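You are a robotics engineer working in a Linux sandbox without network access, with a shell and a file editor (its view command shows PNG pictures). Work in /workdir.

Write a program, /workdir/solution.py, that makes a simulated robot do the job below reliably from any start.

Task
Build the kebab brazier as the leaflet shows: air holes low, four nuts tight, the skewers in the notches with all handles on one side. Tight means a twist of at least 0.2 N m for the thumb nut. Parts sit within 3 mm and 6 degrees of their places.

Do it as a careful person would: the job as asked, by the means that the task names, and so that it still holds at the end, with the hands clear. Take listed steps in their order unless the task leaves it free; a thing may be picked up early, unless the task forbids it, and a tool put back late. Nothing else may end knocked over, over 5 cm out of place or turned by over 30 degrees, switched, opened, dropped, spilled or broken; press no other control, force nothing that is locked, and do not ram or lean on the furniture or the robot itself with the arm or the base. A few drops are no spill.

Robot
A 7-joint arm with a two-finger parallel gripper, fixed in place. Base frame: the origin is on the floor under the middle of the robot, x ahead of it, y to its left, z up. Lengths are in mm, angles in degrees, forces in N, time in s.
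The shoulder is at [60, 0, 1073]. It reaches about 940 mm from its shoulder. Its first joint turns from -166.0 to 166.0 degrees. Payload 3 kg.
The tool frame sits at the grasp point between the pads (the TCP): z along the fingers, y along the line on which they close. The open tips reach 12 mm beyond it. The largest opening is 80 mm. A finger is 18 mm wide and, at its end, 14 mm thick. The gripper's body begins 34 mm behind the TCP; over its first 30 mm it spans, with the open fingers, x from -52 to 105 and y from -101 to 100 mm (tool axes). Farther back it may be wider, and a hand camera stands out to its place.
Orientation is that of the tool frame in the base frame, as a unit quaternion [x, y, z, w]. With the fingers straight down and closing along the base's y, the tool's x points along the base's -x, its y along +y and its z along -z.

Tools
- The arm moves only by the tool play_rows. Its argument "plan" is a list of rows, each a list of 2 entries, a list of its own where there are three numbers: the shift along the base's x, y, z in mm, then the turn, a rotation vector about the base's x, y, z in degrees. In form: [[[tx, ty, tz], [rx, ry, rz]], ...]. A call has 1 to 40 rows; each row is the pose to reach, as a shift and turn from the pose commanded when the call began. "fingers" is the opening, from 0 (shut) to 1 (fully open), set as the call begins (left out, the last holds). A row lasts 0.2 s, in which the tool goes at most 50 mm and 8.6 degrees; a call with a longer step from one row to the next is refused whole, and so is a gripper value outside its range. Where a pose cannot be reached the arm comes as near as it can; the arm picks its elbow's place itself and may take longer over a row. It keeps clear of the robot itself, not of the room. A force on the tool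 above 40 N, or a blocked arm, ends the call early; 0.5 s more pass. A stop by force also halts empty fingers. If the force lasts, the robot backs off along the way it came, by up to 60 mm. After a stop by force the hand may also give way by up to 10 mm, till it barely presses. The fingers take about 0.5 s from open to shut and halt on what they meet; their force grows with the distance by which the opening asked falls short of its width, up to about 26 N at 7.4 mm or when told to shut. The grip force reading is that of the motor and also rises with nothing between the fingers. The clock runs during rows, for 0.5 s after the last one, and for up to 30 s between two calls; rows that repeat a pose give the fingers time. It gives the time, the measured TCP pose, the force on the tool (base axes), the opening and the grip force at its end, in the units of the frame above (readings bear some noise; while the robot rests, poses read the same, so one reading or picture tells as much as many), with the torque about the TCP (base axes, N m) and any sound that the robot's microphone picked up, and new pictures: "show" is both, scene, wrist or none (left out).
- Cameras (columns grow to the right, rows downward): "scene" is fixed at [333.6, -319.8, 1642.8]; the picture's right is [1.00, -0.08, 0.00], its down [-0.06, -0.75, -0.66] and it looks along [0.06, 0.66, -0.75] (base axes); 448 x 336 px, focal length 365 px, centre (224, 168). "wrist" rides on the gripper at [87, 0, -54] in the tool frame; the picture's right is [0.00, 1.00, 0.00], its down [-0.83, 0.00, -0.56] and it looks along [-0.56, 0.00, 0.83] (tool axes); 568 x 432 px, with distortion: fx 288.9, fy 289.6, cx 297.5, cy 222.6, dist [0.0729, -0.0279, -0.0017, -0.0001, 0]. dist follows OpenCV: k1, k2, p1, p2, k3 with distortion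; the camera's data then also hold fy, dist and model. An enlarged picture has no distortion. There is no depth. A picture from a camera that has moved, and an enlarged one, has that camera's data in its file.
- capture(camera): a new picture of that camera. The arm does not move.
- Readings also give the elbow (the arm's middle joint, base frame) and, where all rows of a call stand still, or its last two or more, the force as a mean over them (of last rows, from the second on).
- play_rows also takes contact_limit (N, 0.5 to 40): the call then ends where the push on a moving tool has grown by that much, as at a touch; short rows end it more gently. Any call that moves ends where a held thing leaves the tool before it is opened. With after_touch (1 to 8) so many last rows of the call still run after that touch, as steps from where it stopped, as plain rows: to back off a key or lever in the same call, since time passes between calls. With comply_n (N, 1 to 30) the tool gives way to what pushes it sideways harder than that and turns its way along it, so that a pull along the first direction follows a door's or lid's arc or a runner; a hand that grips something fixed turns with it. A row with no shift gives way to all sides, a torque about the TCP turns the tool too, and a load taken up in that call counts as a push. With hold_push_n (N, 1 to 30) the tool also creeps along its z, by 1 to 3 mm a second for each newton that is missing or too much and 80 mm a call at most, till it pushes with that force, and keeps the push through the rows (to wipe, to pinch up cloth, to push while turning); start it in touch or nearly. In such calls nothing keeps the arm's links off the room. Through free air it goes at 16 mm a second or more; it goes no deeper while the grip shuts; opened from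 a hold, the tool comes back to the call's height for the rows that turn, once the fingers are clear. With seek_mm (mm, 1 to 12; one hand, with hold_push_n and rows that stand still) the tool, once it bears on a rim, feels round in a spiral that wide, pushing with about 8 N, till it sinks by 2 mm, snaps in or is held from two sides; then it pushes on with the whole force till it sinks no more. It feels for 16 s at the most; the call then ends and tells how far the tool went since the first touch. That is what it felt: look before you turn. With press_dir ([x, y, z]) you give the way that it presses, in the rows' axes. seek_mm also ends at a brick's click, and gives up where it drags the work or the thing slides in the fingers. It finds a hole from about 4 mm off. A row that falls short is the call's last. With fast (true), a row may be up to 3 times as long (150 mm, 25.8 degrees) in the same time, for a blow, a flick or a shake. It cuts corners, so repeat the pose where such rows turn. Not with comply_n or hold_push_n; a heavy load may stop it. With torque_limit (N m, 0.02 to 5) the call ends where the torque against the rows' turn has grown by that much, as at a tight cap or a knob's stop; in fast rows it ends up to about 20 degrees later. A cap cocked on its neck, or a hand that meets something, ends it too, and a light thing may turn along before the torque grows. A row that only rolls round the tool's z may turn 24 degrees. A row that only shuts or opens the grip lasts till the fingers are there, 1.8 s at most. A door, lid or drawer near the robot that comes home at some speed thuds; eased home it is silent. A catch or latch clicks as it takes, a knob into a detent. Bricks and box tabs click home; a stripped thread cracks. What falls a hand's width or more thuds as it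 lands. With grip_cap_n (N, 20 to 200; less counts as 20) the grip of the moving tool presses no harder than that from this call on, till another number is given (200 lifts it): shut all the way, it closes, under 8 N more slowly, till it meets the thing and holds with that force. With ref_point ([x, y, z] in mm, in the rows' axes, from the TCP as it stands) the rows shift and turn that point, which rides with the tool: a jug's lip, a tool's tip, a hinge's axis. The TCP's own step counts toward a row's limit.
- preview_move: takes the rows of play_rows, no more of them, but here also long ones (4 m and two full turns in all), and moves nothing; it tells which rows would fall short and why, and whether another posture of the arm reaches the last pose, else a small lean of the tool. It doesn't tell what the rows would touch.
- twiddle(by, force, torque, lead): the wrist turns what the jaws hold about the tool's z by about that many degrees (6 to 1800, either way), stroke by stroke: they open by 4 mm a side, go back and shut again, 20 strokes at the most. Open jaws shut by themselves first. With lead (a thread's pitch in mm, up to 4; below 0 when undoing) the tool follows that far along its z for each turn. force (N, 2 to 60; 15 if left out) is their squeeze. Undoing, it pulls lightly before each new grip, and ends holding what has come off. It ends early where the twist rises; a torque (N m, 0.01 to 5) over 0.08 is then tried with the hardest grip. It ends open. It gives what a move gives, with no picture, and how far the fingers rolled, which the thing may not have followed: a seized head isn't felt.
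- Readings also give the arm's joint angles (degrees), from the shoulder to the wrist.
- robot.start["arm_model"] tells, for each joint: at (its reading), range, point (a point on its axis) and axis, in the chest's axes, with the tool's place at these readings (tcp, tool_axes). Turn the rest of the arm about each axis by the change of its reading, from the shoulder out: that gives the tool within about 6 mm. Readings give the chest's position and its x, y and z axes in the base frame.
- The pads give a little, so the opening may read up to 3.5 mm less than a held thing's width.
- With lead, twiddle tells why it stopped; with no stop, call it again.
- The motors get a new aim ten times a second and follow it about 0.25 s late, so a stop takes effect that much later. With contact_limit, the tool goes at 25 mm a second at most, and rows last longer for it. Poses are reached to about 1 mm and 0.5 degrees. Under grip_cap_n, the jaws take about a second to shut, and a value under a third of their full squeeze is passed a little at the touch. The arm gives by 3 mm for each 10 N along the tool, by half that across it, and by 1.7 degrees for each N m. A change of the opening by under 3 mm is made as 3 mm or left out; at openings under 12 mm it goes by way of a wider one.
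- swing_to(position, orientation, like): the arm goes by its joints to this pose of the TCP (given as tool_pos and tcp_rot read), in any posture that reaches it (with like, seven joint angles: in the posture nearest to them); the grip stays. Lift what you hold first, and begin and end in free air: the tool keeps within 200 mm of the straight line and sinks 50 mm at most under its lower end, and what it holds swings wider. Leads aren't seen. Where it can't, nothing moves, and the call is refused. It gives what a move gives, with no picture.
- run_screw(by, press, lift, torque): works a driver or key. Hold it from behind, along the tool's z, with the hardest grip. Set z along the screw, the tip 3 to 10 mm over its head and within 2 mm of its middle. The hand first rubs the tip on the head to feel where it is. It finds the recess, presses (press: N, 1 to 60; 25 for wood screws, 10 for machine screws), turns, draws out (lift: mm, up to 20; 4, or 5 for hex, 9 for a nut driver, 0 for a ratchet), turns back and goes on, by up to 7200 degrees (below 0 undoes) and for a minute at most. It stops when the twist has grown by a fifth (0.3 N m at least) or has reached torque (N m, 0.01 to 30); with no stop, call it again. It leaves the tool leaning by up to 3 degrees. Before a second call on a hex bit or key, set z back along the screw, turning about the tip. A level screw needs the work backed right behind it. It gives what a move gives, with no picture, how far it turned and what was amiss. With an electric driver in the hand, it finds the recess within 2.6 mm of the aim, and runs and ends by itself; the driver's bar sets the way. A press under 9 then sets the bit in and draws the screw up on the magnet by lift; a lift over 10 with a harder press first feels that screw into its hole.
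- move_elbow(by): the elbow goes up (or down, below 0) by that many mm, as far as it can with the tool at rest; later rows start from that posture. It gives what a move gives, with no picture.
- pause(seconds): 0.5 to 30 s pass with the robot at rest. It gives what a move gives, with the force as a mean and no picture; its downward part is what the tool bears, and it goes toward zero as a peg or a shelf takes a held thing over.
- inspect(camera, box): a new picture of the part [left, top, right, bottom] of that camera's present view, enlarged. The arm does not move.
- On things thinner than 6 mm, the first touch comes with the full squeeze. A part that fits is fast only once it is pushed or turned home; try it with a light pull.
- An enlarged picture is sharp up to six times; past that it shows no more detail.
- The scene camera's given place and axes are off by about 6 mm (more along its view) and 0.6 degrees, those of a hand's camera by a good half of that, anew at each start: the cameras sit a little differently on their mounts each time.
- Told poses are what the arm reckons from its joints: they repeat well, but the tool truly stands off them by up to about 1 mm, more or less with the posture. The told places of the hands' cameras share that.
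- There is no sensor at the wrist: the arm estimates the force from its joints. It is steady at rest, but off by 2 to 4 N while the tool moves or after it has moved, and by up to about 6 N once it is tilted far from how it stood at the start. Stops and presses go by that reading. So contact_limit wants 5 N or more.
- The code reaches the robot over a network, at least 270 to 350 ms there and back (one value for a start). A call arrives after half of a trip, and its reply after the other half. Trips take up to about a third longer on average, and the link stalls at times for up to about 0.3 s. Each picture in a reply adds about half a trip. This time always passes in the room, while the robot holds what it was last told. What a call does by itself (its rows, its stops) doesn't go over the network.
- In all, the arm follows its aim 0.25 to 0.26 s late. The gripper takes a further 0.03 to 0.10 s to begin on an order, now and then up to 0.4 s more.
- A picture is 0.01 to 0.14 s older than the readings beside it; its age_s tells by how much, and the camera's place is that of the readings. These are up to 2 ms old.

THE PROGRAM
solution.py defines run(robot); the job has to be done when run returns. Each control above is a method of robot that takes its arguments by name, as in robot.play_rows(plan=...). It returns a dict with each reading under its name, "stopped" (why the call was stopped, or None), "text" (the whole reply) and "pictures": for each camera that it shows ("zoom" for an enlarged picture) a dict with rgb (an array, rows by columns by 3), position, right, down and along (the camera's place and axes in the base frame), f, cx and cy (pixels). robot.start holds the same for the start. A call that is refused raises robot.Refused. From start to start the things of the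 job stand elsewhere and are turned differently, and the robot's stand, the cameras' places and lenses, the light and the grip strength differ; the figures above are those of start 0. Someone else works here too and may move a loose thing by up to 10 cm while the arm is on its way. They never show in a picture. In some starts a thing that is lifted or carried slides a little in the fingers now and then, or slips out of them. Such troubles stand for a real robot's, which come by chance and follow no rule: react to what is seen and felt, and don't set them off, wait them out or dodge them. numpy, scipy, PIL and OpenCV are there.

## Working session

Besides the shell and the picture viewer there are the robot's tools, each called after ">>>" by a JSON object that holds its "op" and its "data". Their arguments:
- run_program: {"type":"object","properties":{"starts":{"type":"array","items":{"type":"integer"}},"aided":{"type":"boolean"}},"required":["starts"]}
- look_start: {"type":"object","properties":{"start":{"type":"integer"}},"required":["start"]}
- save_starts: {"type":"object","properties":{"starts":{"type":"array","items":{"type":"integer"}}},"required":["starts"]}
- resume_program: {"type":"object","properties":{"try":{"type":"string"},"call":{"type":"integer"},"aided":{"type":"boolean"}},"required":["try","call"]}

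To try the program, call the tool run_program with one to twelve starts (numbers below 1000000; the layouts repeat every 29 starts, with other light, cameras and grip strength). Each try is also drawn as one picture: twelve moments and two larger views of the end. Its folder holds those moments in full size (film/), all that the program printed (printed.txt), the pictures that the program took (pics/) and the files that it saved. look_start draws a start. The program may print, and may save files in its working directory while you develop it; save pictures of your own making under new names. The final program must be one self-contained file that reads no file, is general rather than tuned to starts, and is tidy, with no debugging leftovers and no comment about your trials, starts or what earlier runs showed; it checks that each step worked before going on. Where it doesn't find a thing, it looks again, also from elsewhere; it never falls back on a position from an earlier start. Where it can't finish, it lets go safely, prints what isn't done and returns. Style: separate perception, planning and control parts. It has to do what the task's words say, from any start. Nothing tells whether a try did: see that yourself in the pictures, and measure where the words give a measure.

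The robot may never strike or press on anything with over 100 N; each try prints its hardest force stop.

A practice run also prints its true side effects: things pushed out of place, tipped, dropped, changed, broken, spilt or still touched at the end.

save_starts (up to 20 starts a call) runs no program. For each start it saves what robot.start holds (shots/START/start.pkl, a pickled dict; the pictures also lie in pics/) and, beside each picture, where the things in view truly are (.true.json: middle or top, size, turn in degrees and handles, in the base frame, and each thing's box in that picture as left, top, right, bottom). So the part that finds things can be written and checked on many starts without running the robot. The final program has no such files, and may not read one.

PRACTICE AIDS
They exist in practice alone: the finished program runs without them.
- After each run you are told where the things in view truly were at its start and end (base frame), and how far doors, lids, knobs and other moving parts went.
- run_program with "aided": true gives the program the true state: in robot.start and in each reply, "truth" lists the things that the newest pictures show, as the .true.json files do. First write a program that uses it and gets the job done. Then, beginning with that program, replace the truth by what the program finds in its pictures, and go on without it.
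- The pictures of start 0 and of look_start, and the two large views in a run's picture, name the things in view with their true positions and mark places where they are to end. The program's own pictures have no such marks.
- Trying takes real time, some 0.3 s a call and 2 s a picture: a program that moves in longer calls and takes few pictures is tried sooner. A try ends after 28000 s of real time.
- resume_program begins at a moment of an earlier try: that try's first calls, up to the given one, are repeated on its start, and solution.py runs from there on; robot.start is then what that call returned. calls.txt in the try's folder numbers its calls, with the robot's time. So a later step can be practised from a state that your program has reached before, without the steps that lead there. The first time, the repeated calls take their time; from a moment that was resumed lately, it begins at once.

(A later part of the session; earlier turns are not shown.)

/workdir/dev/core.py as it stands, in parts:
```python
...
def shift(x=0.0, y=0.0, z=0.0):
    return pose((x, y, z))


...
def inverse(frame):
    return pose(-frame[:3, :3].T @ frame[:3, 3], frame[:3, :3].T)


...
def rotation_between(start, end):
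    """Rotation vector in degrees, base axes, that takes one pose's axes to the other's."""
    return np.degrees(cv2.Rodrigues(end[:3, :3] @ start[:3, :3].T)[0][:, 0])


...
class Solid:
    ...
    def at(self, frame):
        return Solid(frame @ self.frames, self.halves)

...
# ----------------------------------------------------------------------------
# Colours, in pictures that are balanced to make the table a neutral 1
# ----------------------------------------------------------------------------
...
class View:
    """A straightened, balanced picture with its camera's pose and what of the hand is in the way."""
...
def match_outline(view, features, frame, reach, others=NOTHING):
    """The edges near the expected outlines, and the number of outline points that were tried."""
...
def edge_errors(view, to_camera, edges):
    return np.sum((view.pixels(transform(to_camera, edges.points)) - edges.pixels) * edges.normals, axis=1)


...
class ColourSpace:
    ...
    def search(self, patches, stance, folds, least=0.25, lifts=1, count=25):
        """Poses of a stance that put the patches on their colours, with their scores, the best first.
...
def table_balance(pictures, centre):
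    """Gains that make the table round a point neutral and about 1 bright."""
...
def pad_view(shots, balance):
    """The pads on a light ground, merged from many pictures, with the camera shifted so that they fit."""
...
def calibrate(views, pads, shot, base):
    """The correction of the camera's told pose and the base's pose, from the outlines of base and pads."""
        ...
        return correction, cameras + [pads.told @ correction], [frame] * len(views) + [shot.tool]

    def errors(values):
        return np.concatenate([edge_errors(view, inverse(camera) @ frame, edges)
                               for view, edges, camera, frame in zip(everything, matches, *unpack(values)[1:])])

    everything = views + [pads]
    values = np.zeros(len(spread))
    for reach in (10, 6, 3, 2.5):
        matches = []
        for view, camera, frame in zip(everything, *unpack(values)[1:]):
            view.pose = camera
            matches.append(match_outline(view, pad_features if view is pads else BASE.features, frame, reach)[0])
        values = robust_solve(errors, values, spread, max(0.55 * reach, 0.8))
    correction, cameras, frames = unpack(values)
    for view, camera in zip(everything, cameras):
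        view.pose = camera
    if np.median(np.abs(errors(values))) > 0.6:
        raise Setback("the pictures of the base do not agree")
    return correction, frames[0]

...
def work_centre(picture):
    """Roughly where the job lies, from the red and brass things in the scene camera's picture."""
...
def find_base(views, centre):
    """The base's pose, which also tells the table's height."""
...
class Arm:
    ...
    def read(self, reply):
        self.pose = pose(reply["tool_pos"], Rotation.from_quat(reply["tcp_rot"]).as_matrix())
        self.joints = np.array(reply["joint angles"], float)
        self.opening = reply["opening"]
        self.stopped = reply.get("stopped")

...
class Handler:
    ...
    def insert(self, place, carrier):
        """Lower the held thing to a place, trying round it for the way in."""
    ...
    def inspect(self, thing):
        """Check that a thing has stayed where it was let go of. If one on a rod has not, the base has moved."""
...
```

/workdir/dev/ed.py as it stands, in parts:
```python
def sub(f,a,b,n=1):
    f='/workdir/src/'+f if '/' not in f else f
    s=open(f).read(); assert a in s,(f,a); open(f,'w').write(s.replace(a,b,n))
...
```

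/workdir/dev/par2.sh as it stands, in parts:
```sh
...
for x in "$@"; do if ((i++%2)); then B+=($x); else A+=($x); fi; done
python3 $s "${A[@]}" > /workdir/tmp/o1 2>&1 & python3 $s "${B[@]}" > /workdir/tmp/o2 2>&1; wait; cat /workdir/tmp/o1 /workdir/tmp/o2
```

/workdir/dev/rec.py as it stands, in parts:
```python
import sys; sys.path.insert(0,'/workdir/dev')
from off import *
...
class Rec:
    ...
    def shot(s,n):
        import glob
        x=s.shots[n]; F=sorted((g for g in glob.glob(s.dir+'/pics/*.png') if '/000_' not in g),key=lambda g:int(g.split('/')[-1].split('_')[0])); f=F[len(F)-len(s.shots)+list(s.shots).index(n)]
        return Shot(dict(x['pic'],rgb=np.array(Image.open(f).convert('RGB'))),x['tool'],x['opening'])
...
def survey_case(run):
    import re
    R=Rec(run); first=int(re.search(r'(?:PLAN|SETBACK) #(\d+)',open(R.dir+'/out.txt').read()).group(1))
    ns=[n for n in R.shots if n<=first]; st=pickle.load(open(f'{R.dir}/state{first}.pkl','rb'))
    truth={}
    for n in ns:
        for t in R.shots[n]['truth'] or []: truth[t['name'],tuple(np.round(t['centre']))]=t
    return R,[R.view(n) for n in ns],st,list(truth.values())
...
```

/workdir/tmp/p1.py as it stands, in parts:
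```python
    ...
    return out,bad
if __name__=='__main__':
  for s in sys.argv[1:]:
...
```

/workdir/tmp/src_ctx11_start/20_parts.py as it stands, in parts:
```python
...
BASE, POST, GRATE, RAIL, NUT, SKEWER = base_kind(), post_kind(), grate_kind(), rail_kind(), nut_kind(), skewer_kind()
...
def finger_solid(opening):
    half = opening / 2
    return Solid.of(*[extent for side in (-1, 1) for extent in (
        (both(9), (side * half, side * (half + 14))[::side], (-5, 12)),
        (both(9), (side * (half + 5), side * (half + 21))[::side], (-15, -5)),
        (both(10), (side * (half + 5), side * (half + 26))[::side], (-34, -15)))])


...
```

```bash
cd /workdir; sed -n 1,60p src/20_parts.py | grep -n "BASE" ; grep -n -A12 "^BASE = " src/20_parts.py; cat > tmp/c1.py <<'EOF'
import sys; sys.path.insert(0,'/workdir/dev')
from rec import *
import re
def survey_shots(run):
    R=Rec(run); first=int(re.search(r'(?:PLAN|SETBACK) #(\d+)',open(R.dir+'/out.txt').read()).group(1))
    ns=[n for n in R.shots if n<=first][:13]
    return R,[R.shot(n) for n in ns]
def prep(run):
    R,shots=survey_shots(run); centre=work_centre(R.d['start']['pictures']['scene'])
    bal=table_balance([s.picture for s in shots[:3]],centre); pads=pad_view(shots[:3],bal); corr=inverse(pads.told)@pads.pose
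    mk=lambda s,bal:View(s.picture,corr,bal,finger_solid(s.opening).at(s.tool))
    base=find_base([mk(s,bal) for s in shots[:3]],centre)
    bal=table_balance([s.picture for s in shots],base[:3,3])
    return shots,lambda:[mk(s,bal) for s in shots],bal,base
def six(d): return np.r_[d[:3,3],rotation_between(np.eye(4),d)]
if __name__=='__main__':
  for run in sys.argv[1:]:
    shots,views,bal,base=prep(run); print(run,'rough',base[:3,3].round(1))
    for dz in (0,-3,3,6):
        vs=views(); c,b=calibrate(vs,pad_view(shots,bal),shots[0],shift(z=dz)@base)
        n=sum(np.sum(np.abs(edge_errors(v,inverse(v.pose)@b,match_outline(v,BASE.features,b,2.5)[0]))<0.7) for v in vs)
        print('  ',dz,b[:3,3].round(1),six(c).round(2),n,flush=True)
EOF
python3 tmp/c1.py 041_start71 040_start71 039_start71
```

```text
041_start71 rough [556.2 486.2 740.3]
   0 [557.7 485.5 736.4] [ 2.24 -0.87  2.79  0.21 -0.03  0.35] 1054
   -3 [557.6 485.4 736.5] [ 2.25 -0.88  2.79  0.21 -0.04  0.35] 1063
   3 [557.7 485.5 736.4] [ 2.24 -0.86  2.79  0.22 -0.03  0.35] 1049
   6 [557.7 485.5 736.5] [ 2.25 -0.89  2.79  0.2  -0.03  0.36] 1037
040_start71 rough [556.3 486.4 740.2]
   0 [557.  485.9 739.7] [ 2.55 -1.23  2.87 -0.04 -0.12  0.33] 1263
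   -3 [557.2 485.6 738.1] [ 2.54 -0.98  2.78  0.1  -0.08  0.37] 1103
   3 [557.  486.  739.7] [ 2.55 -1.24  2.89 -0.05 -0.12  0.33] 1264
   6 [556.9 486.  739.8] [ 2.54 -1.24  2.88 -0.05 -0.11  0.33] 1265
039_start71 rough [556.3 486.4 740.2]
   0 [556.8 486.1 739.1] [ 2.47 -1.12  2.85  0.01 -0.07  0.32] 1200
   -3 [557.1 485.9 738. ] [ 2.44 -0.98  2.81  0.09 -0.05  0.34] 1119
   3 [556.8 486.1 739.2] [ 2.48 -1.15  2.86 -0.   -0.08  0.32] 1225
   6 [556.9 486.1 739.4] [ 2.49 -1.18  2.87 -0.02 -0.09  0.32] 1239
```

```bash
cd /workdir; cat src/20_parts.py | sed -n 1,135p; cat src/47_tracking.py
```

```text
# ----------------------------------------------------------------------------
# The things of the job. Each has its origin under its middle and x along its length.
# ----------------------------------------------------------------------------

Feature = namedtuple("Feature", "shape colour")
Patch = namedtuple("Patch", "solid colour")
CORNERS = [(1, 1), (-1, 1), (-1, -1), (1, -1)]
ROD_X, ROD_Y, ROD_SHOULDER, ROD_TOP = 115.0, 55.0, 88.0, 100.0
FLOOR = 18.0
WALL = 62.0
NOTCH_PITCH = 38.0
SLOT_PITCH, SLOT_FLOOR = 42.0, 5.0
NUT_TRAVEL = 6.8
TOLERANCE = 3.0


class Kind:
    """What one kind of thing takes up, and what shows of it.

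    Its features show over the table, its details over the base, and its marks when it has fallen.
    """

    def __init__(self, name, solid, features, patches, folds=2, stances=(np.eye(4),), details=None, marks=None):
        self.name = name
        self.solid = solid
        self.features = features
        self.details = details or features
        self.marks = marks or features
        self.patches = patches
        self.colours = [patch.colour for patch in patches]
        self.folds = folds
        self.stances = list(stances)
        corners = np.vstack(solid.corners())
        self.middle = (corners.min(0) + corners.max(0)) / 2
        self.size = np.ptp(corners, axis=0)
        self.skin = solid.skin(10.0 if self.size.max() > 300 else 5.0)

    def twins(self, frame):
        """The poses in which the thing looks the same."""
        return [frame @ turn(z=360 * index / self.folds) for index in range(self.folds)]

    def resting(self, attitude):
        """The thing in an attitude, with its middle over the origin and its lowest point at height 0."""
        corners = np.vstack([piece for feature in self.marks for piece in feature.shape])
        return shift(*-transform(attitude, self.middle)[:2], -transform(attitude, corners)[:, 2].min()) @ attitude


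class Thing:
    """One thing. Its carrier is the base or the rack, if it sits in one; its stand is where it last rested."""

    def __init__(self, kind, frame, carrier=None):
        self.kind = kind
        self.pose = self.home = self.stand = frame
        self.carrier = carrier
        self.fallen = self.tight = False
        self.failed_grips = []

    @property
    def centre(self):
        return transform(self.pose, self.kind.middle)

    @property
    def solid(self):
        return self.kind.solid.at(self.pose)

    @property
    def skin(self):
        return transform(self.pose, self.kind.skin)


def base_kind():
    tray = Solid.of((both(130.6), both(71), (13.7, 23.5)))
    rods = Solid.of(*[((ROD_X * x - 3, ROD_X * x + 3), (ROD_Y * y - 3, ROD_Y * y + 3), (FLOOR, ROD_TOP))
                      for x, y in CORNERS])
    rims = Solid.of(*[extent for side in (-1, 1) for extent in (
        (both(130.6), (side * 67.5, side * 71)[::side], (0, 23.5)), ((side * 127, side * 130.6)[::side], both(71), (0, 23.5)))])
    floor = Solid.of((both(130.6), both(71), (8, FLOOR)))
    shanks, tips = ([lathe(*rings, centre=(ROD_X * x, ROD_Y * y), sides=12) for x, y in CORNERS]
                    for rings in (((3, 24), (3, 96.5), (1.95, ROD_TOP)), ((1.95, ROD_TOP),)))
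    rim = Feature(tray.corners(), BLACK)
    return Kind("base", floor + rims + rods, [rim], [Patch(tray, BLACK)],
                details=[rim, Feature(shanks, MIRROR), Feature(tips, MIRROR)])


def post_kind():
    tops = [box((3.5, 9.7), (3.5, 9.7), [WALL]) * (x, y, 1) for x, y in CORNERS]
    block = np.vstack([box((5, 8.45), (5, 8.45), [0]), box((2.5, 10.95), (2.5, 10.95), (2.5, 59)), tops[0]])
    sides = Feature([block * (x, y, 1) for x, y in CORNERS] + [lathe((5.7, 0), (5.7, 61))], RED)
    solid = Solid.of((both(11), both(11), (0, WALL)))
    return Kind("post", solid, [sides], [Patch(solid, RED)], folds=4, details=[sides, Feature(tops, MIRROR)])


def plate_kind(name, length, holes):
    solid = Solid.of((both(length / 2), both(1.25), (0, 60)))
    edge = box(both(length / 2), both(1.27), (59.9, 60))
    sheet = np.vstack([box(both(length / 2), both(1.27), (5, 60)), box(both(length / 2 - 2.5), both(1.27), [0])])
    row = Solid.of(*[((x - 3.5, x + 3.5), both(3.5), (8.5, 15.5)) for x in holes])
    holes = [transform(shift(x, 0, 12) @ turn(x=90), lathe((3.75, 0), sides=12)) for x in holes]
    return Kind(name, solid, [Feature([edge], STEEL), Feature([edge], MIRROR)], [Patch(row, HOLE)],
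                details=[Feature([edge], MIRROR), Feature([sheet], MIRROR)],
                marks=[Feature([sheet], MIRROR), Feature(holes, MIRROR)])


def grate_kind():
    bars = Solid.of((both(100), both(42), (0, 12)))
    tops = [box((x - 2, x + 2), both(37.5), [12]) for x in range(-96, 97, 12)]
    sides = [box(both(100), (y - 2, y + 2), [12]) for y in both(40)]
    handle = [transform(shift(0, 0, 47) @ turn(y=90), lathe((4, -23), (4, 23), sides=8))]
    handle += [np.vstack([lathe((4, 12), centre=(24 * side, 0), sides=8), lathe((4, 47), centre=(21 * side, 0), sides=8)])
               for side in (-1, 1)]
    return Kind("grate", bars + Solid.of((both(28), both(4), (12, 51))),
                [Feature(tops + sides, MIRROR), Feature(handle, MIRROR)], [Patch(bars, IRON), Patch(bars, BLACK)],
                details=[Feature(tops, SHEEN), Feature(sides + handle, MIRROR)])


def rail_kind():
    bar = Solid.of((both(127), both(11), (0, 6)))
    ends = np.r_[-102.5, NOTCH_PITCH * np.arange(-2, 3), 102.5]
    teeth = [np.vstack([box((left + 3.5, right - 3.5), both(3), (6, 13)), box((left + 7.5, right - 7.5), both(3), [18])])
             for left, right in zip(ends, ends[1:])]
    holes = [lathe((3.8, 6), centre=(x, 0), sides=12) for x in both(ROD_X)]
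    whole = Feature(bar.corners() + teeth, BLACK)
    return Kind("rail", bar + Solid.of((both(99), both(3), (6, 18))), [whole], [Patch(bar, BLACK)],
                details=[Feature(bar.corners(), MIRROR), Feature(teeth, SHEEN)],
                marks=[whole, Feature(teeth + holes, MIRROR)])


def nut_kind():
    shape = [lathe((13.4, 14.5), (13.4, 24.7), (11, 26)), lathe((6.8, 0), (6.8, 15)), lathe((9, 0), (6.8, 4.5))]
    head = Solid.of((both(13.5), both(8), (14.5, 26)), (both(8), both(13.5), (14.5, 26)))
    return Kind("nut", head + Solid.of((both(8), both(8), (0, 14.5))), [Feature(shape, BRASS)],
                [Patch(head, BRASS)], folds=24, details=[Feature(shape, MIRROR)])


def skewer_kind():
# ----------------------------------------------------------------------------
# Perception: following a known thing from close by
# ----------------------------------------------------------------------------

def is_slotted(thing, rack):
    skin = transform(inverse(rack.pose), thing.skin)
    foot = skin[skin[:, 2] < RACK.size[2] - 4]
    return (thing.kind in PLATES and len(foot) > 10 and np.abs(wrap(foot[:, 1], SLOT_PITCH)).mean() < 7
            and np.all(np.abs(foot.mean(0)[:2]) < RACK.size[:2] / 2)
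            and abs(thing.pose[:3, 1] @ rack.pose[:3, 1]) > 0.96)


def track_standing(scene, thing, views, search, held=NOTHING):
    """The fit of a thing that should still be about where it was. A plate in the rack may lean to either side."""
    kind = thing.kind
    toppled = tilt_of(thing.pose) > 12
    features = kind.marks if toppled else kind.details if scene.is_over_base(thing) else kind.features
    if is_slotted(thing, scene.rack):
        pivot = pose(thing.skin[np.argsort(thing.skin[:, 2])[:20]].mean(0), scene.rack.pose[:3, :3])
        spread = (search, 0.7, 0, 0.6 * search, 0, 0.5)
        steps = [move(x=way * search) for move in (shift, turn) for way in both(0.8)]
    else:
        pivot = level_pose(*thing.centre, yaw_of(thing.pose))
        spread = (search, search, 0, 0, 0, {POST: 8.0, NUT: 8.0 * toppled}.get(kind, 1.5))
        steps = [pose(0.8 * search * heading(way)) for way in range(0, 360, 90)]
    pivot, others = inverse(thing.pose) @ pivot, (scene.solid(thing) + held).grown(-0.5)
    fits = [fit_pose(views, features, thing.pose, spread, search, pivot, others)]
    for step in steps if fits[0].support < 0.7 else ():
        fits.append(fit_pose(views, features, thing.pose @ pivot @ step @ inverse(pivot), spread, search / 2, pivot, others))
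    return max(fits, key=lambda fit: fit.count * (1.15 if fit is fits[0] else 1))


def end_support(scene, thing, view):
    """The share of a thing's crosswise edges that show. Its sides look the same wherever it has slid along them."""
    found = []
    for feature in thing.kind.features:
        points, pixels, normals = outline(view, feature.shape, thing.pose, scene.solid(thing), 2.0)
        lengthwise = unit(view.project(transform(thing.pose @ shift(1), points)) - pixels)
        crosswise = np.abs(np.sum(lengthwise * normals, axis=1)) > 0.7
        found += list(np.isfinite(find_edges(view, feature.colour, pixels[crosswise], normals[crosswise], 2.5)))
    return np.mean(found) if len(found) > 5 else 1.0


def track_base(scene, base, views, guess, held=NOTHING):
    """The fit of the base with the posts and nuts on it. Its rim alone is easily taken for its shadow."""
    riders, onto_base = scene.riders(base), inverse(base.pose)
    features = BASE.details + [Feature(placed(onto_base @ thing.pose, feature.shape), feature.colour)
                               for thing in riders if thing.kind in (POST, NUT) for feature in thing.kind.features]
    others = scene.solid(base, *riders) + held
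    work = Solid.union(thing.solid for thing in riders).at(onto_base).grown(-2.5)

    def fit(start):
        return fit_pose(views, features, start, (1, 1, 0, 0, 0, 0.3), 3, others=others + work.at(start))

    unmoved = fit(guess)
    if unmoved.support > 0.7:
        return unmoved
    moved = max((fit(pose(3.5 * heading(way)) @ guess) for way in range(0, 360, 45)), key=merit)
    return moved if moved.count > 1.35 * unmoved.count else unmoved


def track_holder(scene, holder, views, guess, held=NOTHING, asides=(0, 10, -10)):
    """The fit of the rack or the skewers' rest. It may have been pushed aside, so its rim is sought first."""
    features, others = holder.kind.features, scene.solid(holder) + held

    def fit(shown, start, search):
        return fit_pose(views, shown, start, np.array([1, 1, 0, 0, 0, 0.3]) * search / 3, search, others=others)

    starts = [guess] + [fit(features[:1], guess @ shift(y=aside), 13).pose for aside in asides]
    return max((fit(features, start, 3) for start in starts), key=lambda each: each.count)


def track_slots(scene, place, view, held):
    """A plate's place, moved to where its two posts truly stand."""
    posts = sorted(scene.of_kind(POST), key=lambda post: distance(post.pose, place))[:2]
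    ends, seen = [], []
    for post in posts:
        ends.append(place @ shift(transform(inverse(place), post.centre)[0]))
        fit = track_standing(scene, post, [view], 2, held)
        trust = fit.count / (fit.count + 8) * (fit.support > 0.5 and distance(fit.pose, ends[-1]) < 4)
        seen.append(blend(ends[-1], fit.pose, trust)[:3, 3])
    skew = bearing(seen[1] - seen[0]) - bearing((ends[1] - ends[0])[:3, 3])
    return level_pose(*np.mean(seen, axis=0), yaw_of(place) + skew)


def has_swung(plate, view, tool):
    """Whether the near top corner of a held plate has left its place in the picture."""
    end = np.sign(plate.pose[:3, 0] @ tool[:3, 0]) * plate.kind.size[0] / 2
    corner = transform(plate.pose, box([end], spaced(-0.6, 0.6, 0.3), [plate.kind.size[2]]))
    pixels = view.project(corner)
    onward = view.project(corner + 1.8 * tool[:3, 0]) - pixels
    return np.isfinite(find_edges(view, MIRROR, pixels, unit(onward), np.linalg.norm(onward[0]))).mean() < 0.5


def track_held(scene, thing, view, tool):
    """The fit of a thing between the pads, where it may have slid and swung."""
    kind, pivot = thing.kind, inverse(thing.pose) @ tool
    features, others = kind.details, scene.solid()
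    if roll_of(pivot) > 45:
        return max((fit_pose([view], kind.marks, tool @ turn(x=roll) @ inverse(pivot), (2, 0.4, 2, 4, 4, 1), 4, pivot, others)
                    for roll in (0, 5, -5, 10, -10)), key=merit)

    def likelihood(fit):
        moved = inverse(tool) @ fit.pose @ pivot
        return fit.support - 0.005 * (distance(moved, np.eye(4)) + angle(moved, np.eye(4)))

    starts = [tool @ shift(x, 0, z) @ turn(y=swing) @ inverse(pivot) for swing in (0, 2.5, -2.5, 5, -5)
              for x, z in ((0, 0), (2, 0), (-2, 0), (4, 0), (-4, 0), (0, 3), (0, 6), (0, 9))]
    rough = max((fit_pose([view], features, start, (1, 0.4, 1, 0.3, 1, 0.3), 1.5, pivot, others) for start in starts),
                key=likelihood)
    return fit_pose([view], features, rough.pose, (3, 0.4, 5, 0.3, 3, 0.3), 0.5, pivot, others)
```

```bash
cd /workdir; cat > tmp/c2.py <<'EOF'
import sys; sys.path.insert(0,'/workdir/tmp')
from c1 import *
import inspect, core
src=inspect.getsource(core.calibrate)
def variant(stages):
    s=src.replace("for reach in (10, 6, 3, 2.5):","for reach,feats in STAGES:").replace("else BASE.features","else feats")
    g=dict(core.__dict__); g['STAGES']=stages; exec(s,g); return g['calibrate']
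F,D=BASE.features,BASE.details
V={'old':variant([(10,F),(6,F),(3,F),(2.5,F)]),'late':variant([(10,F),(6,F),(4,D),(3,D),(2.5,D),(2.5,D)]),'all':variant([(10,D),(6,D),(4,D),(3,D),(2.5,D),(2.5,D)])}
for run in sys.argv[1:]:
    try: shots,views,bal,base=prep(run)
    except Exception as e: print(run,'fail',e); continue
    out=[]; pv=lambda:pad_view(shots,bal)
    for name,cal in V.items():
        vs=views(); c,b=cal(vs,pv(),shots[0],base)
        ms=[match_outline(v,D,b,2.5) for v in vs]
        n=sum(np.sum(np.abs(edge_errors(v,inverse(v.pose)@b,m[0]))<0.7) for v,m in zip(vs,ms))
        out.append('%s z%5.1f rx%5.2f ry%5.2f n%d/%d'%(name,b[2,3]-740,*six(c)[3:5],n,sum(m[1] for m in ms)))
    print(run,'rough %4.1f'%(base[2,3]-740),' | '.join(out),flush=True)
EOF
cat dev/par2.sh; time bash dev/par2.sh tmp/c2.py $(ls runs | grep "^04[01]\|^039\|^037")
```

```text
#!/bin/bash
# usage: par2.sh script args...  (splits the args over two cores)
export OMP_NUM_THREADS=1 OPENBLAS_NUM_THREADS=1; s=$1; shift; A=(); B=(); i=0
for x in "$@"; do if ((i++%2)); then B+=($x); else A+=($x); fi; done
python3 $s "${A[@]}" > /workdir/tmp/o1 2>&1 & python3 $s "${B[@]}" > /workdir/tmp/o2 2>&1; wait; cat /workdir/tmp/o1 /workdir/tmp/o2
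037_start31 rough -0.3 old z  0.7 rx 0.21 ry 0.37 n1785/2508 | late z  0.4 rx 0.28 ry 0.36 n1848/2502 | all z  0.4 rx 0.28 ry 0.36 n1845/2502
037_start34 rough -0.1 old z -0.5 rx-0.18 ry-0.28 n1756/2560 | late z -0.6 rx-0.15 ry-0.27 n1772/2559 | all z -0.6 rx-0.15 ry-0.28 n1774/2559
037_start38 rough  1.1 old z  0.0 rx-0.17 ry 0.15 n1811/2466 | late z -0.2 rx-0.15 ry 0.15 n1865/2463 | all z -0.2 rx-0.15 ry 0.15 n1867/2463
039_start62 rough  0.3 old z  0.4 rx 0.18 ry-0.10 n1828/2516 | late z  0.2 rx 0.21 ry-0.11 n1873/2515 | all z  0.2 rx 0.21 ry-0.11 n1875/2515
039_start67 fail [Errno 2] No such file or directory: '/workdir/runs/039_start67/rec.pkl'
039_start70 rough -0.1 old z  0.2 rx 0.06 ry 0.14 n1810/2402 | late z  0.1 rx 0.06 ry 0.14 n1825/2400 | all z  0.1 rx 0.06 ry 0.14 n1826/2400
039_start72 rough -0.0 old z -0.4 rx-0.12 ry 0.28 n1716/2456 | late z -0.6 rx-0.08 ry 0.28 n1761/2458 | all z -0.6 rx-0.08 ry 0.28 n1761/2458
039_start74 rough  1.6 old z  0.7 rx-0.34 ry 0.03 n1886/2507 | late z  0.4 rx-0.32 ry 0.02 n1913/2505 | all z  0.4 rx-0.32 ry 0.02 n1912/2505
039_start76 rough -0.7 old z -0.9 rx 0.21 ry 0.16 n1744/2397 | late z -1.0 rx 0.23 ry 0.17 n1766/2397 | all z -1.0 rx 0.23 ry 0.16 n1768/2397
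040_start62 rough  0.6 old z  0.5 rx 0.18 ry-0.11 n1839/2521 | late z  0.2 rx 0.22 ry-0.11 n1854/2517 | all z  0.2 rx 0.22 ry-0.11 n1849/2517
040_start71 rough  0.2 old z -0.3 rx-0.04 ry-0.12 n1788/2421 | late z -0.5 rx-0.03 ry-0.11 n1803/2417 | all z -0.5 rx-0.03 ry-0.11 n1811/2417
040_start76 rough -0.8 old z -0.9 rx 0.19 ry 0.17 n1729/2395 | late z -1.0 rx 0.21 ry 0.18 n1776/2395 | all z -1.0 rx 0.22 ry 0.18 n1779/2395
040_start87 rough  0.9 old z  0.4 rx 0.04 ry 0.15 n2054/2591 | late z  0.2 rx 0.05 ry 0.15 n2059/2590 | all z  0.2 rx 0.05 ry 0.15 n2059/2590
040_start89 rough  0.2 old z  0.3 rx 0.12 ry-0.23 n1787/2550 | late z -0.2 rx 0.21 ry-0.21 n1759/2545 | all z -0.1 rx 0.23 ry-0.23 n1864/2547
041_start71 rough  0.3 old z -3.6 rx 0.21 ry-0.03 n1441/2398 | late z -0.5 rx-0.03 ry-0.08 n1770/2423 | all z -0.5 rx-0.03 ry-0.09 n1776/2423
041_start76 rough -0.6 old z -1.0 rx 0.18 ry 0.18 n1730/2401 | late z -1.2 rx 0.21 ry 0.19 n1754/2399 | all z -1.2 rx 0.21 ry 0.19 n1752/2399
041_start91 rough -0.2 old z  0.0 rx 0.42 ry 0.01 n1833/2557 | late z -0.4 rx 0.51 ry 0.02 n1897/2555 | all z -0.3 rx 0.51 ry 0.01 n1896/2555
041_start93 rough  1.0 old z  0.9 rx 0.22 ry-0.22 n1765/2456 | late z  0.7 rx 0.25 ry-0.23 n1790/2458 | all z  0.7 rx 0.25 ry-0.23 n1790/2458
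037_start33 rough  0.2 old z  0.6 rx 0.03 ry 0.04 n1783/2538 | late z  0.3 rx 0.12 ry 0.03 n1841/2530 | all z  0.3 rx 0.12 ry 0.03 n1839/2531
037_start35 rough  0.7 old z  0.4 rx-0.01 ry-0.34 n1765/2466 | late z  0.2 rx 0.03 ry-0.33 n1810/2463 | all z  0.2 rx 0.03 ry-0.33 n1810/2463
037_start40 rough -1.0 old z -0.5 rx-0.22 ry-0.55 n1833/2497 | late z -0.8 rx-0.19 ry-0.56 n1878/2498 | all z -0.8 rx-0.19 ry-0.56 n1879/2498
039_start64 rough  0.2 old z -0.1 rx-0.05 ry 0.12 n1828/2526 | late z -0.4 rx-0.02 ry 0.12 n1900/2524 | all z -0.4 rx-0.02 ry 0.12 n1901/2524
039_start68 rough  0.8 old z  0.4 rx-0.37 ry-0.19 n1785/2514 | late z  0.0 rx-0.33 ry-0.19 n1857/2514 | all z  0.0 rx-0.33 ry-0.19 n1858/2514
039_start71 rough  0.2 old z -0.9 rx 0.01 ry-0.07 n1691/2426 | late z -0.5 rx-0.03 ry-0.11 n1791/2424 | all z -0.5 rx-0.02 ry-0.11 n1791/2424
039_start73 rough  0.2 old z  0.1 rx 0.27 ry-0.00 n1720/2446 | late z -0.1 rx 0.31 ry-0.00 n1765/2443 | all z -0.1 rx 0.32 ry-0.00 n1766/2443
039_start75 rough  0.5 old z  0.4 rx-0.07 ry-0.16 n1834/2514 | late z  0.1 rx 0.01 ry-0.18 n1905/2512 | all z  0.1 rx 0.01 ry-0.17 n1907/2512
039_start77 rough  0.2 old z -0.2 rx-0.31 ry 0.06 n1724/2496 | late z -0.4 rx-0.29 ry 0.05 n1758/2494 | all z -0.4 rx-0.29 ry 0.05 n1756/2494
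040_start67 rough  0.4 old z -0.2 rx-0.04 ry 0.05 n1776/2463 | late z -0.3 rx-0.02 ry 0.04 n1786/2461 | all z -0.3 rx-0.02 ry 0.04 n1787/2461
040_start73 rough -0.0 old z  0.1 rx 0.27 ry 0.02 n1691/2444 | late z -0.2 rx 0.31 ry 0.02 n1737/2444 | all z -0.2 rx 0.32 ry 0.01 n1741/2443
040_start77 rough  0.2 old z -0.3 rx-0.30 ry 0.06 n1726/2507 | late z -0.5 rx-0.28 ry 0.06 n1760/2502 | all z -0.5 rx-0.28 ry 0.06 n1765/2502
040_start88 rough -0.2 old z -0.2 rx 0.04 ry-0.03 n1825/2454 | late z -0.4 rx 0.06 ry-0.03 n1845/2453 | all z -0.4 rx 0.06 ry-0.03 n1840/2453
040_start90 rough  0.7 old z  0.3 rx-0.20 ry 0.17 n1887/2524 | late z  0.1 rx-0.17 ry 0.18 n1910/2523 | all z  0.1 rx-0.17 ry 0.18 n1913/2523
041_start73 rough  0.1 old z  0.2 rx 0.26 ry 0.01 n1686/2448 | late z -0.1 rx 0.31 ry 0.01 n1728/2450 | all z -0.1 rx 0.31 ry 0.01 n1726/2450
041_start89 rough  0.2 old z  0.1 rx 0.15 ry-0.21 n1747/2552 | late z -0.4 rx 0.26 ry-0.20 n1794/2549 | all z -0.3 rx 0.25 ry-0.21 n1810/2550
041_start92 rough -0.5 old z -1.0 rx 0.06 ry-0.04 n1709/2501 | late z -1.1 rx 0.09 ry-0.04 n1758/2502 | all z -1.1 rx 0.09 ry-0.04 n1760/2502
041_start94 rough  0.7 old z  0.4 rx 0.33 ry-0.19 n1913/2519 | late z  0.2 rx 0.34 ry-0.20 n1936/2516 | all z  0.2 rx 0.34 ry-0.20 n1937/2515
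real	1m25.147s
user	2m41.982s
sys	0m0.755s
```

```bash
cd /workdir; python3 - <<'EOF'
import sys; sys.path.insert(0,'dev')
from ed import *
sub('40_calibration.py','for reach in (10, 6, 3, 2.5):','for reach in (10, 6, 4, 3, 2.5, 2.5):')
sub('40_calibration.py','else BASE.features','else BASE.details')
EOF
grep -n -B22 -A14 "passed its limit at 40" runs/041_start92/out.txt | cut -c1-220; grep -n -B14 -A14 "lies off" runs/041_start73/out.txt | cut -c1-200; python3 dev/final.py $(ls runs | grep ^041)
```

```text
121- 508   see #264 nut 47/50 [0.1 0.5 0.  0. ] 
122- 514   grasped 24.4
123- 525   held #273 101/105 [-1.3 -0.2  0.2 -0.   0.8 -0. ] 
124- 530   lower 6 gap -0.5 F [-1.5  0.   4.7] o 24.4 
125- 534   inspect 
126- 534   see #278 nut 25/35 [-0.  -0.5  0.   0. ] 
127- 534 PLAN #278 seat rail [-264. -173.    0.] -> [-0. 55. 80.] w6 x0 p0 r0>p0 r0 t0 cost 2 open 26.0 19.0
128- 540   see #281 rail 142/144 [0.5 0.6 0.  0. ] ERR [-0.2  0.6 -1. ] yaw -0.3 tilt 0/0
129- 543   see #283 rail 193/193 [ 1.  0.  0. -0.] ERR [-0.9  1.3 -1. ] yaw -0.3 tilt 0/0
130- 549   grasped 5.9
131- 558   base #291 30/44 [0.6 0.2 0. ]
132- 560   held #293 280/331 [ 0.1  0.2 -1.3  0.  -0.8 -0.1] ERR [-0.9  0.9  0.4] yaw -0.0 tilt 1/0
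133- 565   lower 6 gap 19.3 F [-0.8  0.3 -4.2] o 5.9 stopped in row 4: the force on
134- 570   STOP play_rows stopped in row 3: it sank and bears again, or is held from two sides; the commanded pose is now the measured one [524.2 457.  839.4]
135- 570   feel [-1.2, 0.9, -7.2]  it sank and bears again, or is held from two sides; 
136- 579   lower 8 gap 0.9 F [-1.8 -2.3  7.8] o 0.0 
137- 584   lower 8 gap 0.8 F [-0.3 -0.9  2.3] o 0.0 stopped in row 4: the force on
138- 587   inspect ERR [ -1.1   1.5 -30. ] yaw 0.1 tilt 0/0
139- 587   see #307 rail 164/206 [-0.9 -0.1  0.   0.1] ERR [-0.9 -0.  -1. ] yaw 0.1 tilt 0/0
140- 587 PLAN #307 seat rail [-338. -224.    0.] -> [ -0. -55.  80.] w6 x0 p0 r0>p0 r0 t0 cost 2 open 26.0 19.0
141- 592   see #310 rail 124/144 [ 0.3  0.2  0.  -0. ] ERR [-0.3  0.6 -1. ] yaw 0.3 tilt 0/0
142- 596   see #312 rail 193/194 [0.6 0.5 0.  0. ] ERR [-1.1  0.7 -1. ] yaw 0.3 tilt 0/0
143: 601   STOP play_rows stopped in row 1: the force on the tool passed its limit at 40 N (the readings are from after the stop); the commanded pose is now the measured one [ 88.8 496.2 759.1]
144- 603   grasped 5.9
145- 613   base #321 15/26 [ 0.5 -0.4  0. ]
146- 615   held #323 285/337 [ 1.1 -0.   0.1  0.4 -0.   0.1] ERR [-0.4  0.3 -1.1] yaw 0.0 tilt 0/0
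147- 621   lower 6 gap -0.0 F [-0.1 -1.4  1.7] o 5.9 
148- 630   lower 8 gap 1.0 F [-0.6 -0.4  1.4] o 0.0 stopped in row 4: the force on
149- 635   lower 8 gap 1.2 F [ 0.2 -0.2  2.7] o 0.0 stopped in row 4: the force on
150- 638   inspect ERR [ -0.8   0.6 -30. ] yaw 0.1 tilt 0/0
151- 638   see #336 rail 168/218 [ 0.  -0.2  0.   0. ] ERR [ 0.   0.4 -1. ] yaw 0.1 tilt 0/0
152- 638 PLAN #336 seat nut [  38. -146.    0.] -> [-115.   55.   86.] w26 x0 p0 r0>p0 r0 t0 cost 1 open 46.0 39.0
153- 643   see #339 nut 34/38 [-0.3  0.   0.   0. ] 
154- 645   see #341 nut 51/51 [0.3 0.2 0.  0. ] 
155- 652   grasped 24.8
156- 662   base #349 77/120 [0.3 0.6 0.1]
157- 664   held #351 108/113 [ 0.9 -0.3 -0.5  0.  -0.3  0. ] 
276-1626   skewer rest #571 483/642 [-9.1  0.4  0.2]
277-1626   seek skewer 392/465
278-1626   chk skewer 359/461 [ 0.4  1.6  0.  -0.3] ERR [0.2 0.7 0.2] yaw 0.5 tilt 2/5
279-1626   chk skewer 0/0 [0. 0. 0. 0.] ERR [ 26.2 -26.5   0.2] yaw 0.2 tilt 0/0
280-1626   chk skewer 358/461 [ 0. -0. -0.  0.] ERR [0.3 0.7 0.2] yaw 0.5 tilt 2/5
281-1626   FOUND skewer [485. -65.   6.] tilt 2 None ERR [0.2 0.7 0.2] yaw 0.5 tilt 2/5
282-1626 PLAN #571 seat skewer [485. -65.   6.] -> [ 76. -24.  89.] w5 x5 p-11 r0>p-13 r0 t0 cost 23 open 25.0 18.0
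283-1633   see #574 skewer 112/131 [ 6.1 -0.9 -0.   0. ] ERR [6.2 2.2 0.2] yaw 0.5 tilt 2/5
284-1636   see #576 skewer 162/190 [-1.2  0.3 -0.   0. ] ERR [5.  2.  0.2] yaw 0.6 tilt 2/5
285-1641   grasped 4.3
286-1651   base #584 111/164 [ 1.   0.  -0.1]
287-1657   lower 6 gap 0.3 F [ 1.8 -0.4  3.9] o 4.3 
288-1661   inspect ERR [ 26.2 -26.5   0.2] yaw 0.2 tilt 0/0
289-1661   see #590 skewer 144/158 [-3.7 -0.5  0.  -0.1] ERR [0.9 1.6 0.2] yaw 0.1 tilt 0/0
290:1661 SETBACK #590 the skewer lies off its place []
291-1683 REVIEW #603 base
292-1683   base #603 559/938 [ 0.1 -0.7  0.1]
293-1683   rack #603 1214/1321 [ 1.3 -0.3  0.1]
294-1683   skewer rest #603 254/361 [ 9.3 -0.  -0.3]
295-1683   chk skewer 444/549 [-0.9  0.2  0.  -0.1] ERR [0.1 1.1 0.2] yaw 0.0 tilt 0/0
296-1683 PLAN #603 seat skewer [ 76. -27.  89.] -> [ 76. -24.  89.] w16 x-70 p0 r0>p0 r0 t0 cost 4 open 26.0 25.0
297-1691   see #606 skewer 131/143 [-0.8 -0.5  0.   0.1] ERR [-0.2  0.2  0.2] yaw 0.1 tilt 0/0
298-1692   see #608 skewer 135/144 [-0.  -0.1  0.  -0. ] ERR [-0.1  0.1  0.2] yaw 0.1 tilt 0/0
299-1698   grasped 14.9
300-1703   base #616 91/121 [ 0.2  0.5 -0. ]
301-1709   lower 6 gap -0.2 F [2.7 1.8 2.3] o 14.9 stopped in row 7: the force on
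302-1712   inspect ERR [ 26.3 -26.8   0.2] yaw 0.2 tilt 0/0
303-1712   see #622 skewer 124/141 [ 0.5 -0.1  0.   0.1] ERR [-0.3  0.4  0.2] yaw 0.3 tilt 0/0
304-1735   base #635 560/954 [-0.2 -0.2  0. ]
041 71 lo 3.7 3.7 | sh 3.8 3.8 | gr 0.7,-0.0 | ra 407.3 387.0 | sk 113.5,36.9 400.6,18.6 201.2,34.1 245.7,32.0 349.7,-18.2
041 73 lo 0.4 1.2 | sh 0.7 1.0 | gr -0.7,-0.7 | ra 1.9 1.1 | sk 0.6,0.2 0.1,0.7 0.2,2.0 -0.3,1.1 0.3,0.5
041 76 lo 1.1 1.1 | sh 1.1 1.1 | gr 0.0,1.4 | ra 1.5 1.1 | sk -0.3,1.1 0.2,2.0 -0.1,0.9 0.2,-0.9 0.1,0.7
041 89 lo 0.4 0.8 | sh 0.2 0.5 | gr -0.5,-0.2 | ra 0.7 0.9 | sk -0.2,0.6 -0.2,1.5 -0.0,0.0 0.2,1.4 0.3,1.4
041 91 lo 0.7 0.7 | sh 1.2 1.0 | gr -0.2,0.5 | ra 1.9 0.5 | sk -0.5,0.7 -0.5,1.4 0.0,2.8 0.4,2.1 -0.2,-0.0
041 92 lo 1.0 1.2 | sh 1.3 1.1 | gr -0.5,-0.2 | ra 1.3 1.1 | sk 0.2,1.4 0.3,1.4 -0.0,1.4 0.5,2.2 -0.2,0.6
041 93 lo 1.2 1.1 | sh 1.4 1.3 | gr -0.2,0.5 | ra 0.9 1.3 | sk -0.5,1.3 -0.7,2.2 -1.0,0.6 -0.1,1.4 -0.5,-0.6
041 94 lo 1.0 1.2 | sh 0.9 1.2 | gr 0.2,-0.2 | ra 1.4 1.0 | sk -0.0,0.7 0.2,0.7 -0.2,0.7 0.3,0.7 0.5,-2.2
```

```bash
cd /workdir; cat src/55_grips.py; sed -n 135,210p src/20_parts.py
```

```text
# ----------------------------------------------------------------------------
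# Planning: the ways to take each thing, and the ways to set it down short of its seat
# ----------------------------------------------------------------------------

Grip = namedtuple("Grip", "tool width cost exact sink")
PITCHES = (0, 6, -6, 13, -13, 21, -21, 32, 45)
FINE_PITCHES = (*PITCHES, 17, -17, 26, -26, 38)
TURNING_PITCHES = (0, 10, -10, 20, -20, -26, 30, -35, 38, 45, -45)


def grips(width, spots, pitches=PITCHES, rolls=(0,), yaws=(0,), exact=True):
    """Grips in a thing's own frame: at each spot (x, height of the fingertips, cost) with each lean of the tool.

    Only an exact grip serves to put the thing in its seat; the others serve to set it aside.
    """
    found = []
    for (x, tips, cost), pitch, roll, yaw in product(spots, pitches, rolls, yaws):
        tool = downward((x, 0, 0), yaw, pitch, roll)
        rise = tips - transform(tool, box(both(9), [0], [12]))[:, 2].min()
        found.append(Grip(shift(z=rise) @ tool, width, cost + abs(pitch) / 5 + abs(roll) / 2, exact, 0.0))
    return found


def turning_grips(lying, width, spots, sink=0.0):
    """Grips on a thing that lies otherwise than it should; the hand goes on by sink if it touches nothing."""
    return [grip._replace(tool=inverse(lying) @ grip.tool, cost=10 + grip.cost / 2, sink=sink)
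            for grip in grips(width, spots, TURNING_PITCHES, yaws=(0, 180), exact=False)]


def plate_grips(kind, spots, high):
    """By the faces at the top edge, or by the two long edges where the plate lies flat."""
    flat, overturned, along = kind.resting(turn(x=90)), kind.resting(turn(x=180)), (0, 25, -25)
    return (grips(3, spots, PITCHES[:7]) + grips(3, [spots[0], high], (32, -32, 45, -45), exact=False)
            + turning_grips(flat, 60, [(x, -4, abs(x) / 4) for x in along])
            + turning_grips(flat, 60, [(x, 0.7, 8 + abs(x) / 4) for x in along], sink=2.5)
            + turning_grips(overturned, 3, [(0, 44, 0)]))


GRIPS = {POST: grips(22, [(0, 42, 0), (0, 45, 4)], FINE_PITCHES)
         + grips(22, [(0, 48, 12)], FINE_PITCHES, exact=False)
         + grips(31, [(0, 42, 14), (0, 46, 18)], FINE_PITCHES, yaws=(22, -22, 45), exact=False)
         + turning_grips(POST.resting(turn(y=90)), 22, [(14, 3, 0), (0, 3, 4), (20, 8, 6), (-18, 6, 12)])
         + turning_grips(POST.resting(turn(y=180)), 22, [(0, 42, 0)]),
         LONG_PLATE: plate_grips(LONG_PLATE, [(27, 42, 0), (36, 42, 3)], (0, 42, 3)),
         SHORT_PLATE: plate_grips(SHORT_PLATE, [(0, 44, 0)], (24, 44, 3)),
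         GRATE: grips(8, [(0, 35, 0)]) + grips(8, [(0, 41, 8)], exact=False),
         RAIL: grips(6, [(0, 8, 0)]) + grips(6, [(19, 9, 12), (-19, 9, 12)], exact=False)
         + turning_grips(shift(0, 3, 11) @ turn(x=90), 6, [(0, 16, 0)]),
         NUT: grips(26, [(0, 14, 0)], [0]) + grips(26, [(0, 14, 0)], FINE_PITCHES[1:], exact=False)
         + turning_grips(NUT.resting(turn(y=90)), 26, [(6, 4, 0), (6, 8, 4)])
         + turning_grips(NUT.resting(turn(y=180)), 26, [(0, 1.5, 0), (0, 5, 8)]),
         SKEWER: grips(16, [(-70, -6, 0), (-90, -6, 5), (-105, -6, 10)], PITCHES, (0, 10, -10, 20, -20), (0, 180))
         + grips(5, [(5, -6, 10), (-35, -5, 13), (45, -6, 13), (5, -4.5, 14), (45, -3.2, 20)], PITCHES, (0,), (0, 180))}
TOW_GRIPS = grips(3, [(0, 26, 0)], [0]) + grips(3, [(0, 38, 2), (30, 38, 8)], PITCHES[:5])

Halt = namedtuple("Halt", "rank site release rest")
TABLE, SLOT, WALLS = "table", "slot of the rack", "top of the walls"


def halt(kind, rank, release, rest=None, site=TABLE):
    """Let go in one attitude, a thing comes to rest in another; rank is how many more halts it may need."""
    return Halt(rank, site, kind.resting(release), kind.resting(release if rest is None else rest))


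HALTS = {POST: [halt(POST, 0, turn()), halt(POST, 1, turn(y=90))],
         GRATE: [halt(GRATE, 0, turn())],
         RAIL: [halt(RAIL, 0, turn()), halt(RAIL, 0, turn(x=50), turn(), WALLS), halt(RAIL, 1, turn(x=90))],
         NUT: [halt(NUT, 0, turn()), halt(NUT, 0, turn(y=15), turn()),
               *[halt(NUT, 1, turn(y=tilt), turn(y=73)) for tilt in (73, 90, 108)], halt(NUT, 2, turn(y=180))],
         SKEWER: [halt(SKEWER, 0, SKEWER.stances[0])],
         **{kind: [halt(kind, 0, turn(), site=SLOT), halt(kind, 1, turn(y=90), site=SLOT), halt(kind, 2, turn(x=90))]
            for kind in PLATES}}
def skewer_kind():
    """Unlike the others, a skewer has its origin on its axis. The point is at +x."""
    handle = Solid.of(((-120, -56), both(8), both(8)))
    blade = Solid.of(((-56, 120), both(2.5), both(2.5)))
    grip = transform(turn(y=90), lathe((5.8, -120), (7.75, -113.5), (7.75, -60.5), (6.8, -56)))
    steel = np.vstack([box((-56, 108), both(2.5), both(2.5)), [(120, 0, 0)]])
    stances = [shift(-90, 0, height) @ turn(y=dip) @ shift(90) for height, dip in ((9, 1.9), (24.5, 0), (13, -12))]
    return Kind("skewer", handle + blade, [Feature([grip], BROWN), Feature([steel], MIRROR)],
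                [Patch(handle, BROWN)], 1, stances)


def rack_kind():
    bars = Solid.of(*[(both(114), (SLOT_PITCH * slot + side * 2.25, SLOT_PITCH * slot + side * 12)[::side], (0, 20))
                      for slot in (-1, 0, 1) for side in (-1, 1)])
    solid = bars + Solid.of((both(114), both(54), (0, SLOT_FLOOR)))
    tops = [corners[corners[:, 2] > 0] for corners in bars.corners()]
    whole, middle_plate = Solid.of((both(114), both(54), (0, 20))), Solid.of((both(108), both(1.5), (64, 65)))
    return Kind("rack", solid, [Feature(solid.corners(), WOOD), Feature(tops, MIRROR)],
                [Patch(whole, WOOD), Patch(middle_plate, GLEAM)])


def rest_kind():
    bars = Solid.of(*[(both(104), (55 * side - 7, 55 * side + 7), (0, 22)) for side in (-1, 1)],
                    *[((86 * side - 7, 86 * side + 7), both(48), (0, 10)) for side in (-1, 1)])
    return Kind("skewer rest", bars, [Feature(bars.corners(), WOOD)], [Patch(bars, WOOD)])


def leaflet_kind():
    lean = turn(x=60)
    sheet = Solid.of((both(214), (0, 305), (-4, 0))).at(lean)
    figures = Solid.of(((65, 140), (33, 75), (0, 0)), ((-147, -57), (25, 80), (0, 0))).at(lean)
    face = transform(lean, box(both(214), (0, 305), [0]))
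    return Kind("leaflet", sheet, [Feature([face], MIRROR)], [Patch(figures, INK)], folds=1)


BASE, POST, GRATE, RAIL, NUT, SKEWER = base_kind(), post_kind(), grate_kind(), rail_kind(), nut_kind(), skewer_kind()
LONG_PLATE, SHORT_PLATE = plate_kind("long plate", 216, range(-88, 89, 22)), plate_kind("short plate", 96, (-26, 0, 26))
PLATES = (LONG_PLATE, SHORT_PLATE)
RACK, REST, LEAFLET = rack_kind(), rest_kind(), leaflet_kind()
RACK_LOAD = ([(LONG_PLATE, shift(0, y, SLOT_FLOOR)) for y in (0, SLOT_PITCH)]
             + [(SHORT_PLATE, shift(x, -SLOT_PITCH, SLOT_FLOOR)) for x in both(64)])

POST_TOP = FLOOR + WALL
SKEWER_OFFSET = 23.5
SEATS = {POST: [shift(ROD_X * x, ROD_Y * y, FLOOR) for x, y in CORNERS],
         LONG_PLATE: [shift(0, y, FLOOR) for y in both(ROD_Y)],
         SHORT_PLATE: [level_pose(x, 0, FLOOR, 90) for x in both(ROD_X)],
         GRATE: [shift(0, 0, FLOOR)],
         RAIL: [shift(0, y, POST_TOP) for y in both(ROD_Y)],
         NUT: [shift(ROD_X * x, ROD_Y * y, POST_TOP + 6) for x, y in CORNERS],
         SKEWER: [level_pose(NOTCH_PITCH * notch, -SKEWER_OFFSET, POST_TOP + 9, 90) for notch in range(-2, 3)]}
STEPS = list(SEATS)


def in_slot(kind, frame):
    """A plate's pose in the rack's frame, set squarely into the nearest slot."""
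    x, y, _ = transform(frame, kind.middle)
    return shift(x, y - wrap(y, SLOT_PITCH), SLOT_FLOOR) @ kind.resting(pose(rotation=np.round(frame[:3, :3])))


def pad_solid(opening):
    return Solid.of(*[(both(9), (side * opening / 2, side * (opening / 2 + 9.1))[::side], (-4.7, 10.05))
                      for side in (-1, 1)])


def finger_solid(opening):
    half = opening / 2
    return Solid.of(*[extent for side in (-1, 1) for extent in (
        (both(9), (side * half, side * (half + 14))[::side], (-5, 12)),
        (both(9), (side * (half + 5), side * (half + 21))[::side], (-15, -5)),
        (both(10), (side * (half + 5), side * (half + 26))[::side], (-34, -15)))])


HAND_BODY = Solid.of((both(24), both(101), (-50, -34)), (both(32), both(101), (-105, -50)),
                     ((-52, -30), both(16), (-72, -35)), ((72, 110), both(16), (-80, -46)),
                     ((30, 80), both(10), (-95, -60)), (both(55), both(55), (-260, -105)))
```

```bash
cd /workdir; sed -n 310,318p runs/041_start92/calls.txt; sed -n 281,287p runs/041_start92/calls.txt; grep -l "passed its limit at 40" runs/03[7-9]*/out.txt runs/04*/out.txt | while read f; do echo $f; grep -B2 -A1 "passed its limit at 40" $f | cut -c1-60,150-220; done
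```

```text
310 592.6 s capture
311 595.5 s play_rows
312 595.9 s capture
313 597.4 s play_rows
314 599.7 s play_rows
315 600.9 s play_rows
316 602.8 s play_rows
317 604.5 s play_rows
318 605.8 s play_rows
281 540.5 s capture
282 542.7 s play_rows
283 543.0 s capture
284 544.6 s play_rows
285 546.9 s play_rows
286 548.8 s play_rows
287 550.4 s play_rows
runs/041_start92/out.txt
 592   see #310 rail 124/144 [ 0.3  0.2  0.  -0. ] ERR [-0.3
 596   see #312 rail 193/194 [0.6 0.5 0.  0. ] ERR [-1.1  0.
 601   STOP play_rows stopped in row 1: the force on the toonow the measured one [ 88.8 496.2 759.1]
 603   grasped 5.9
```

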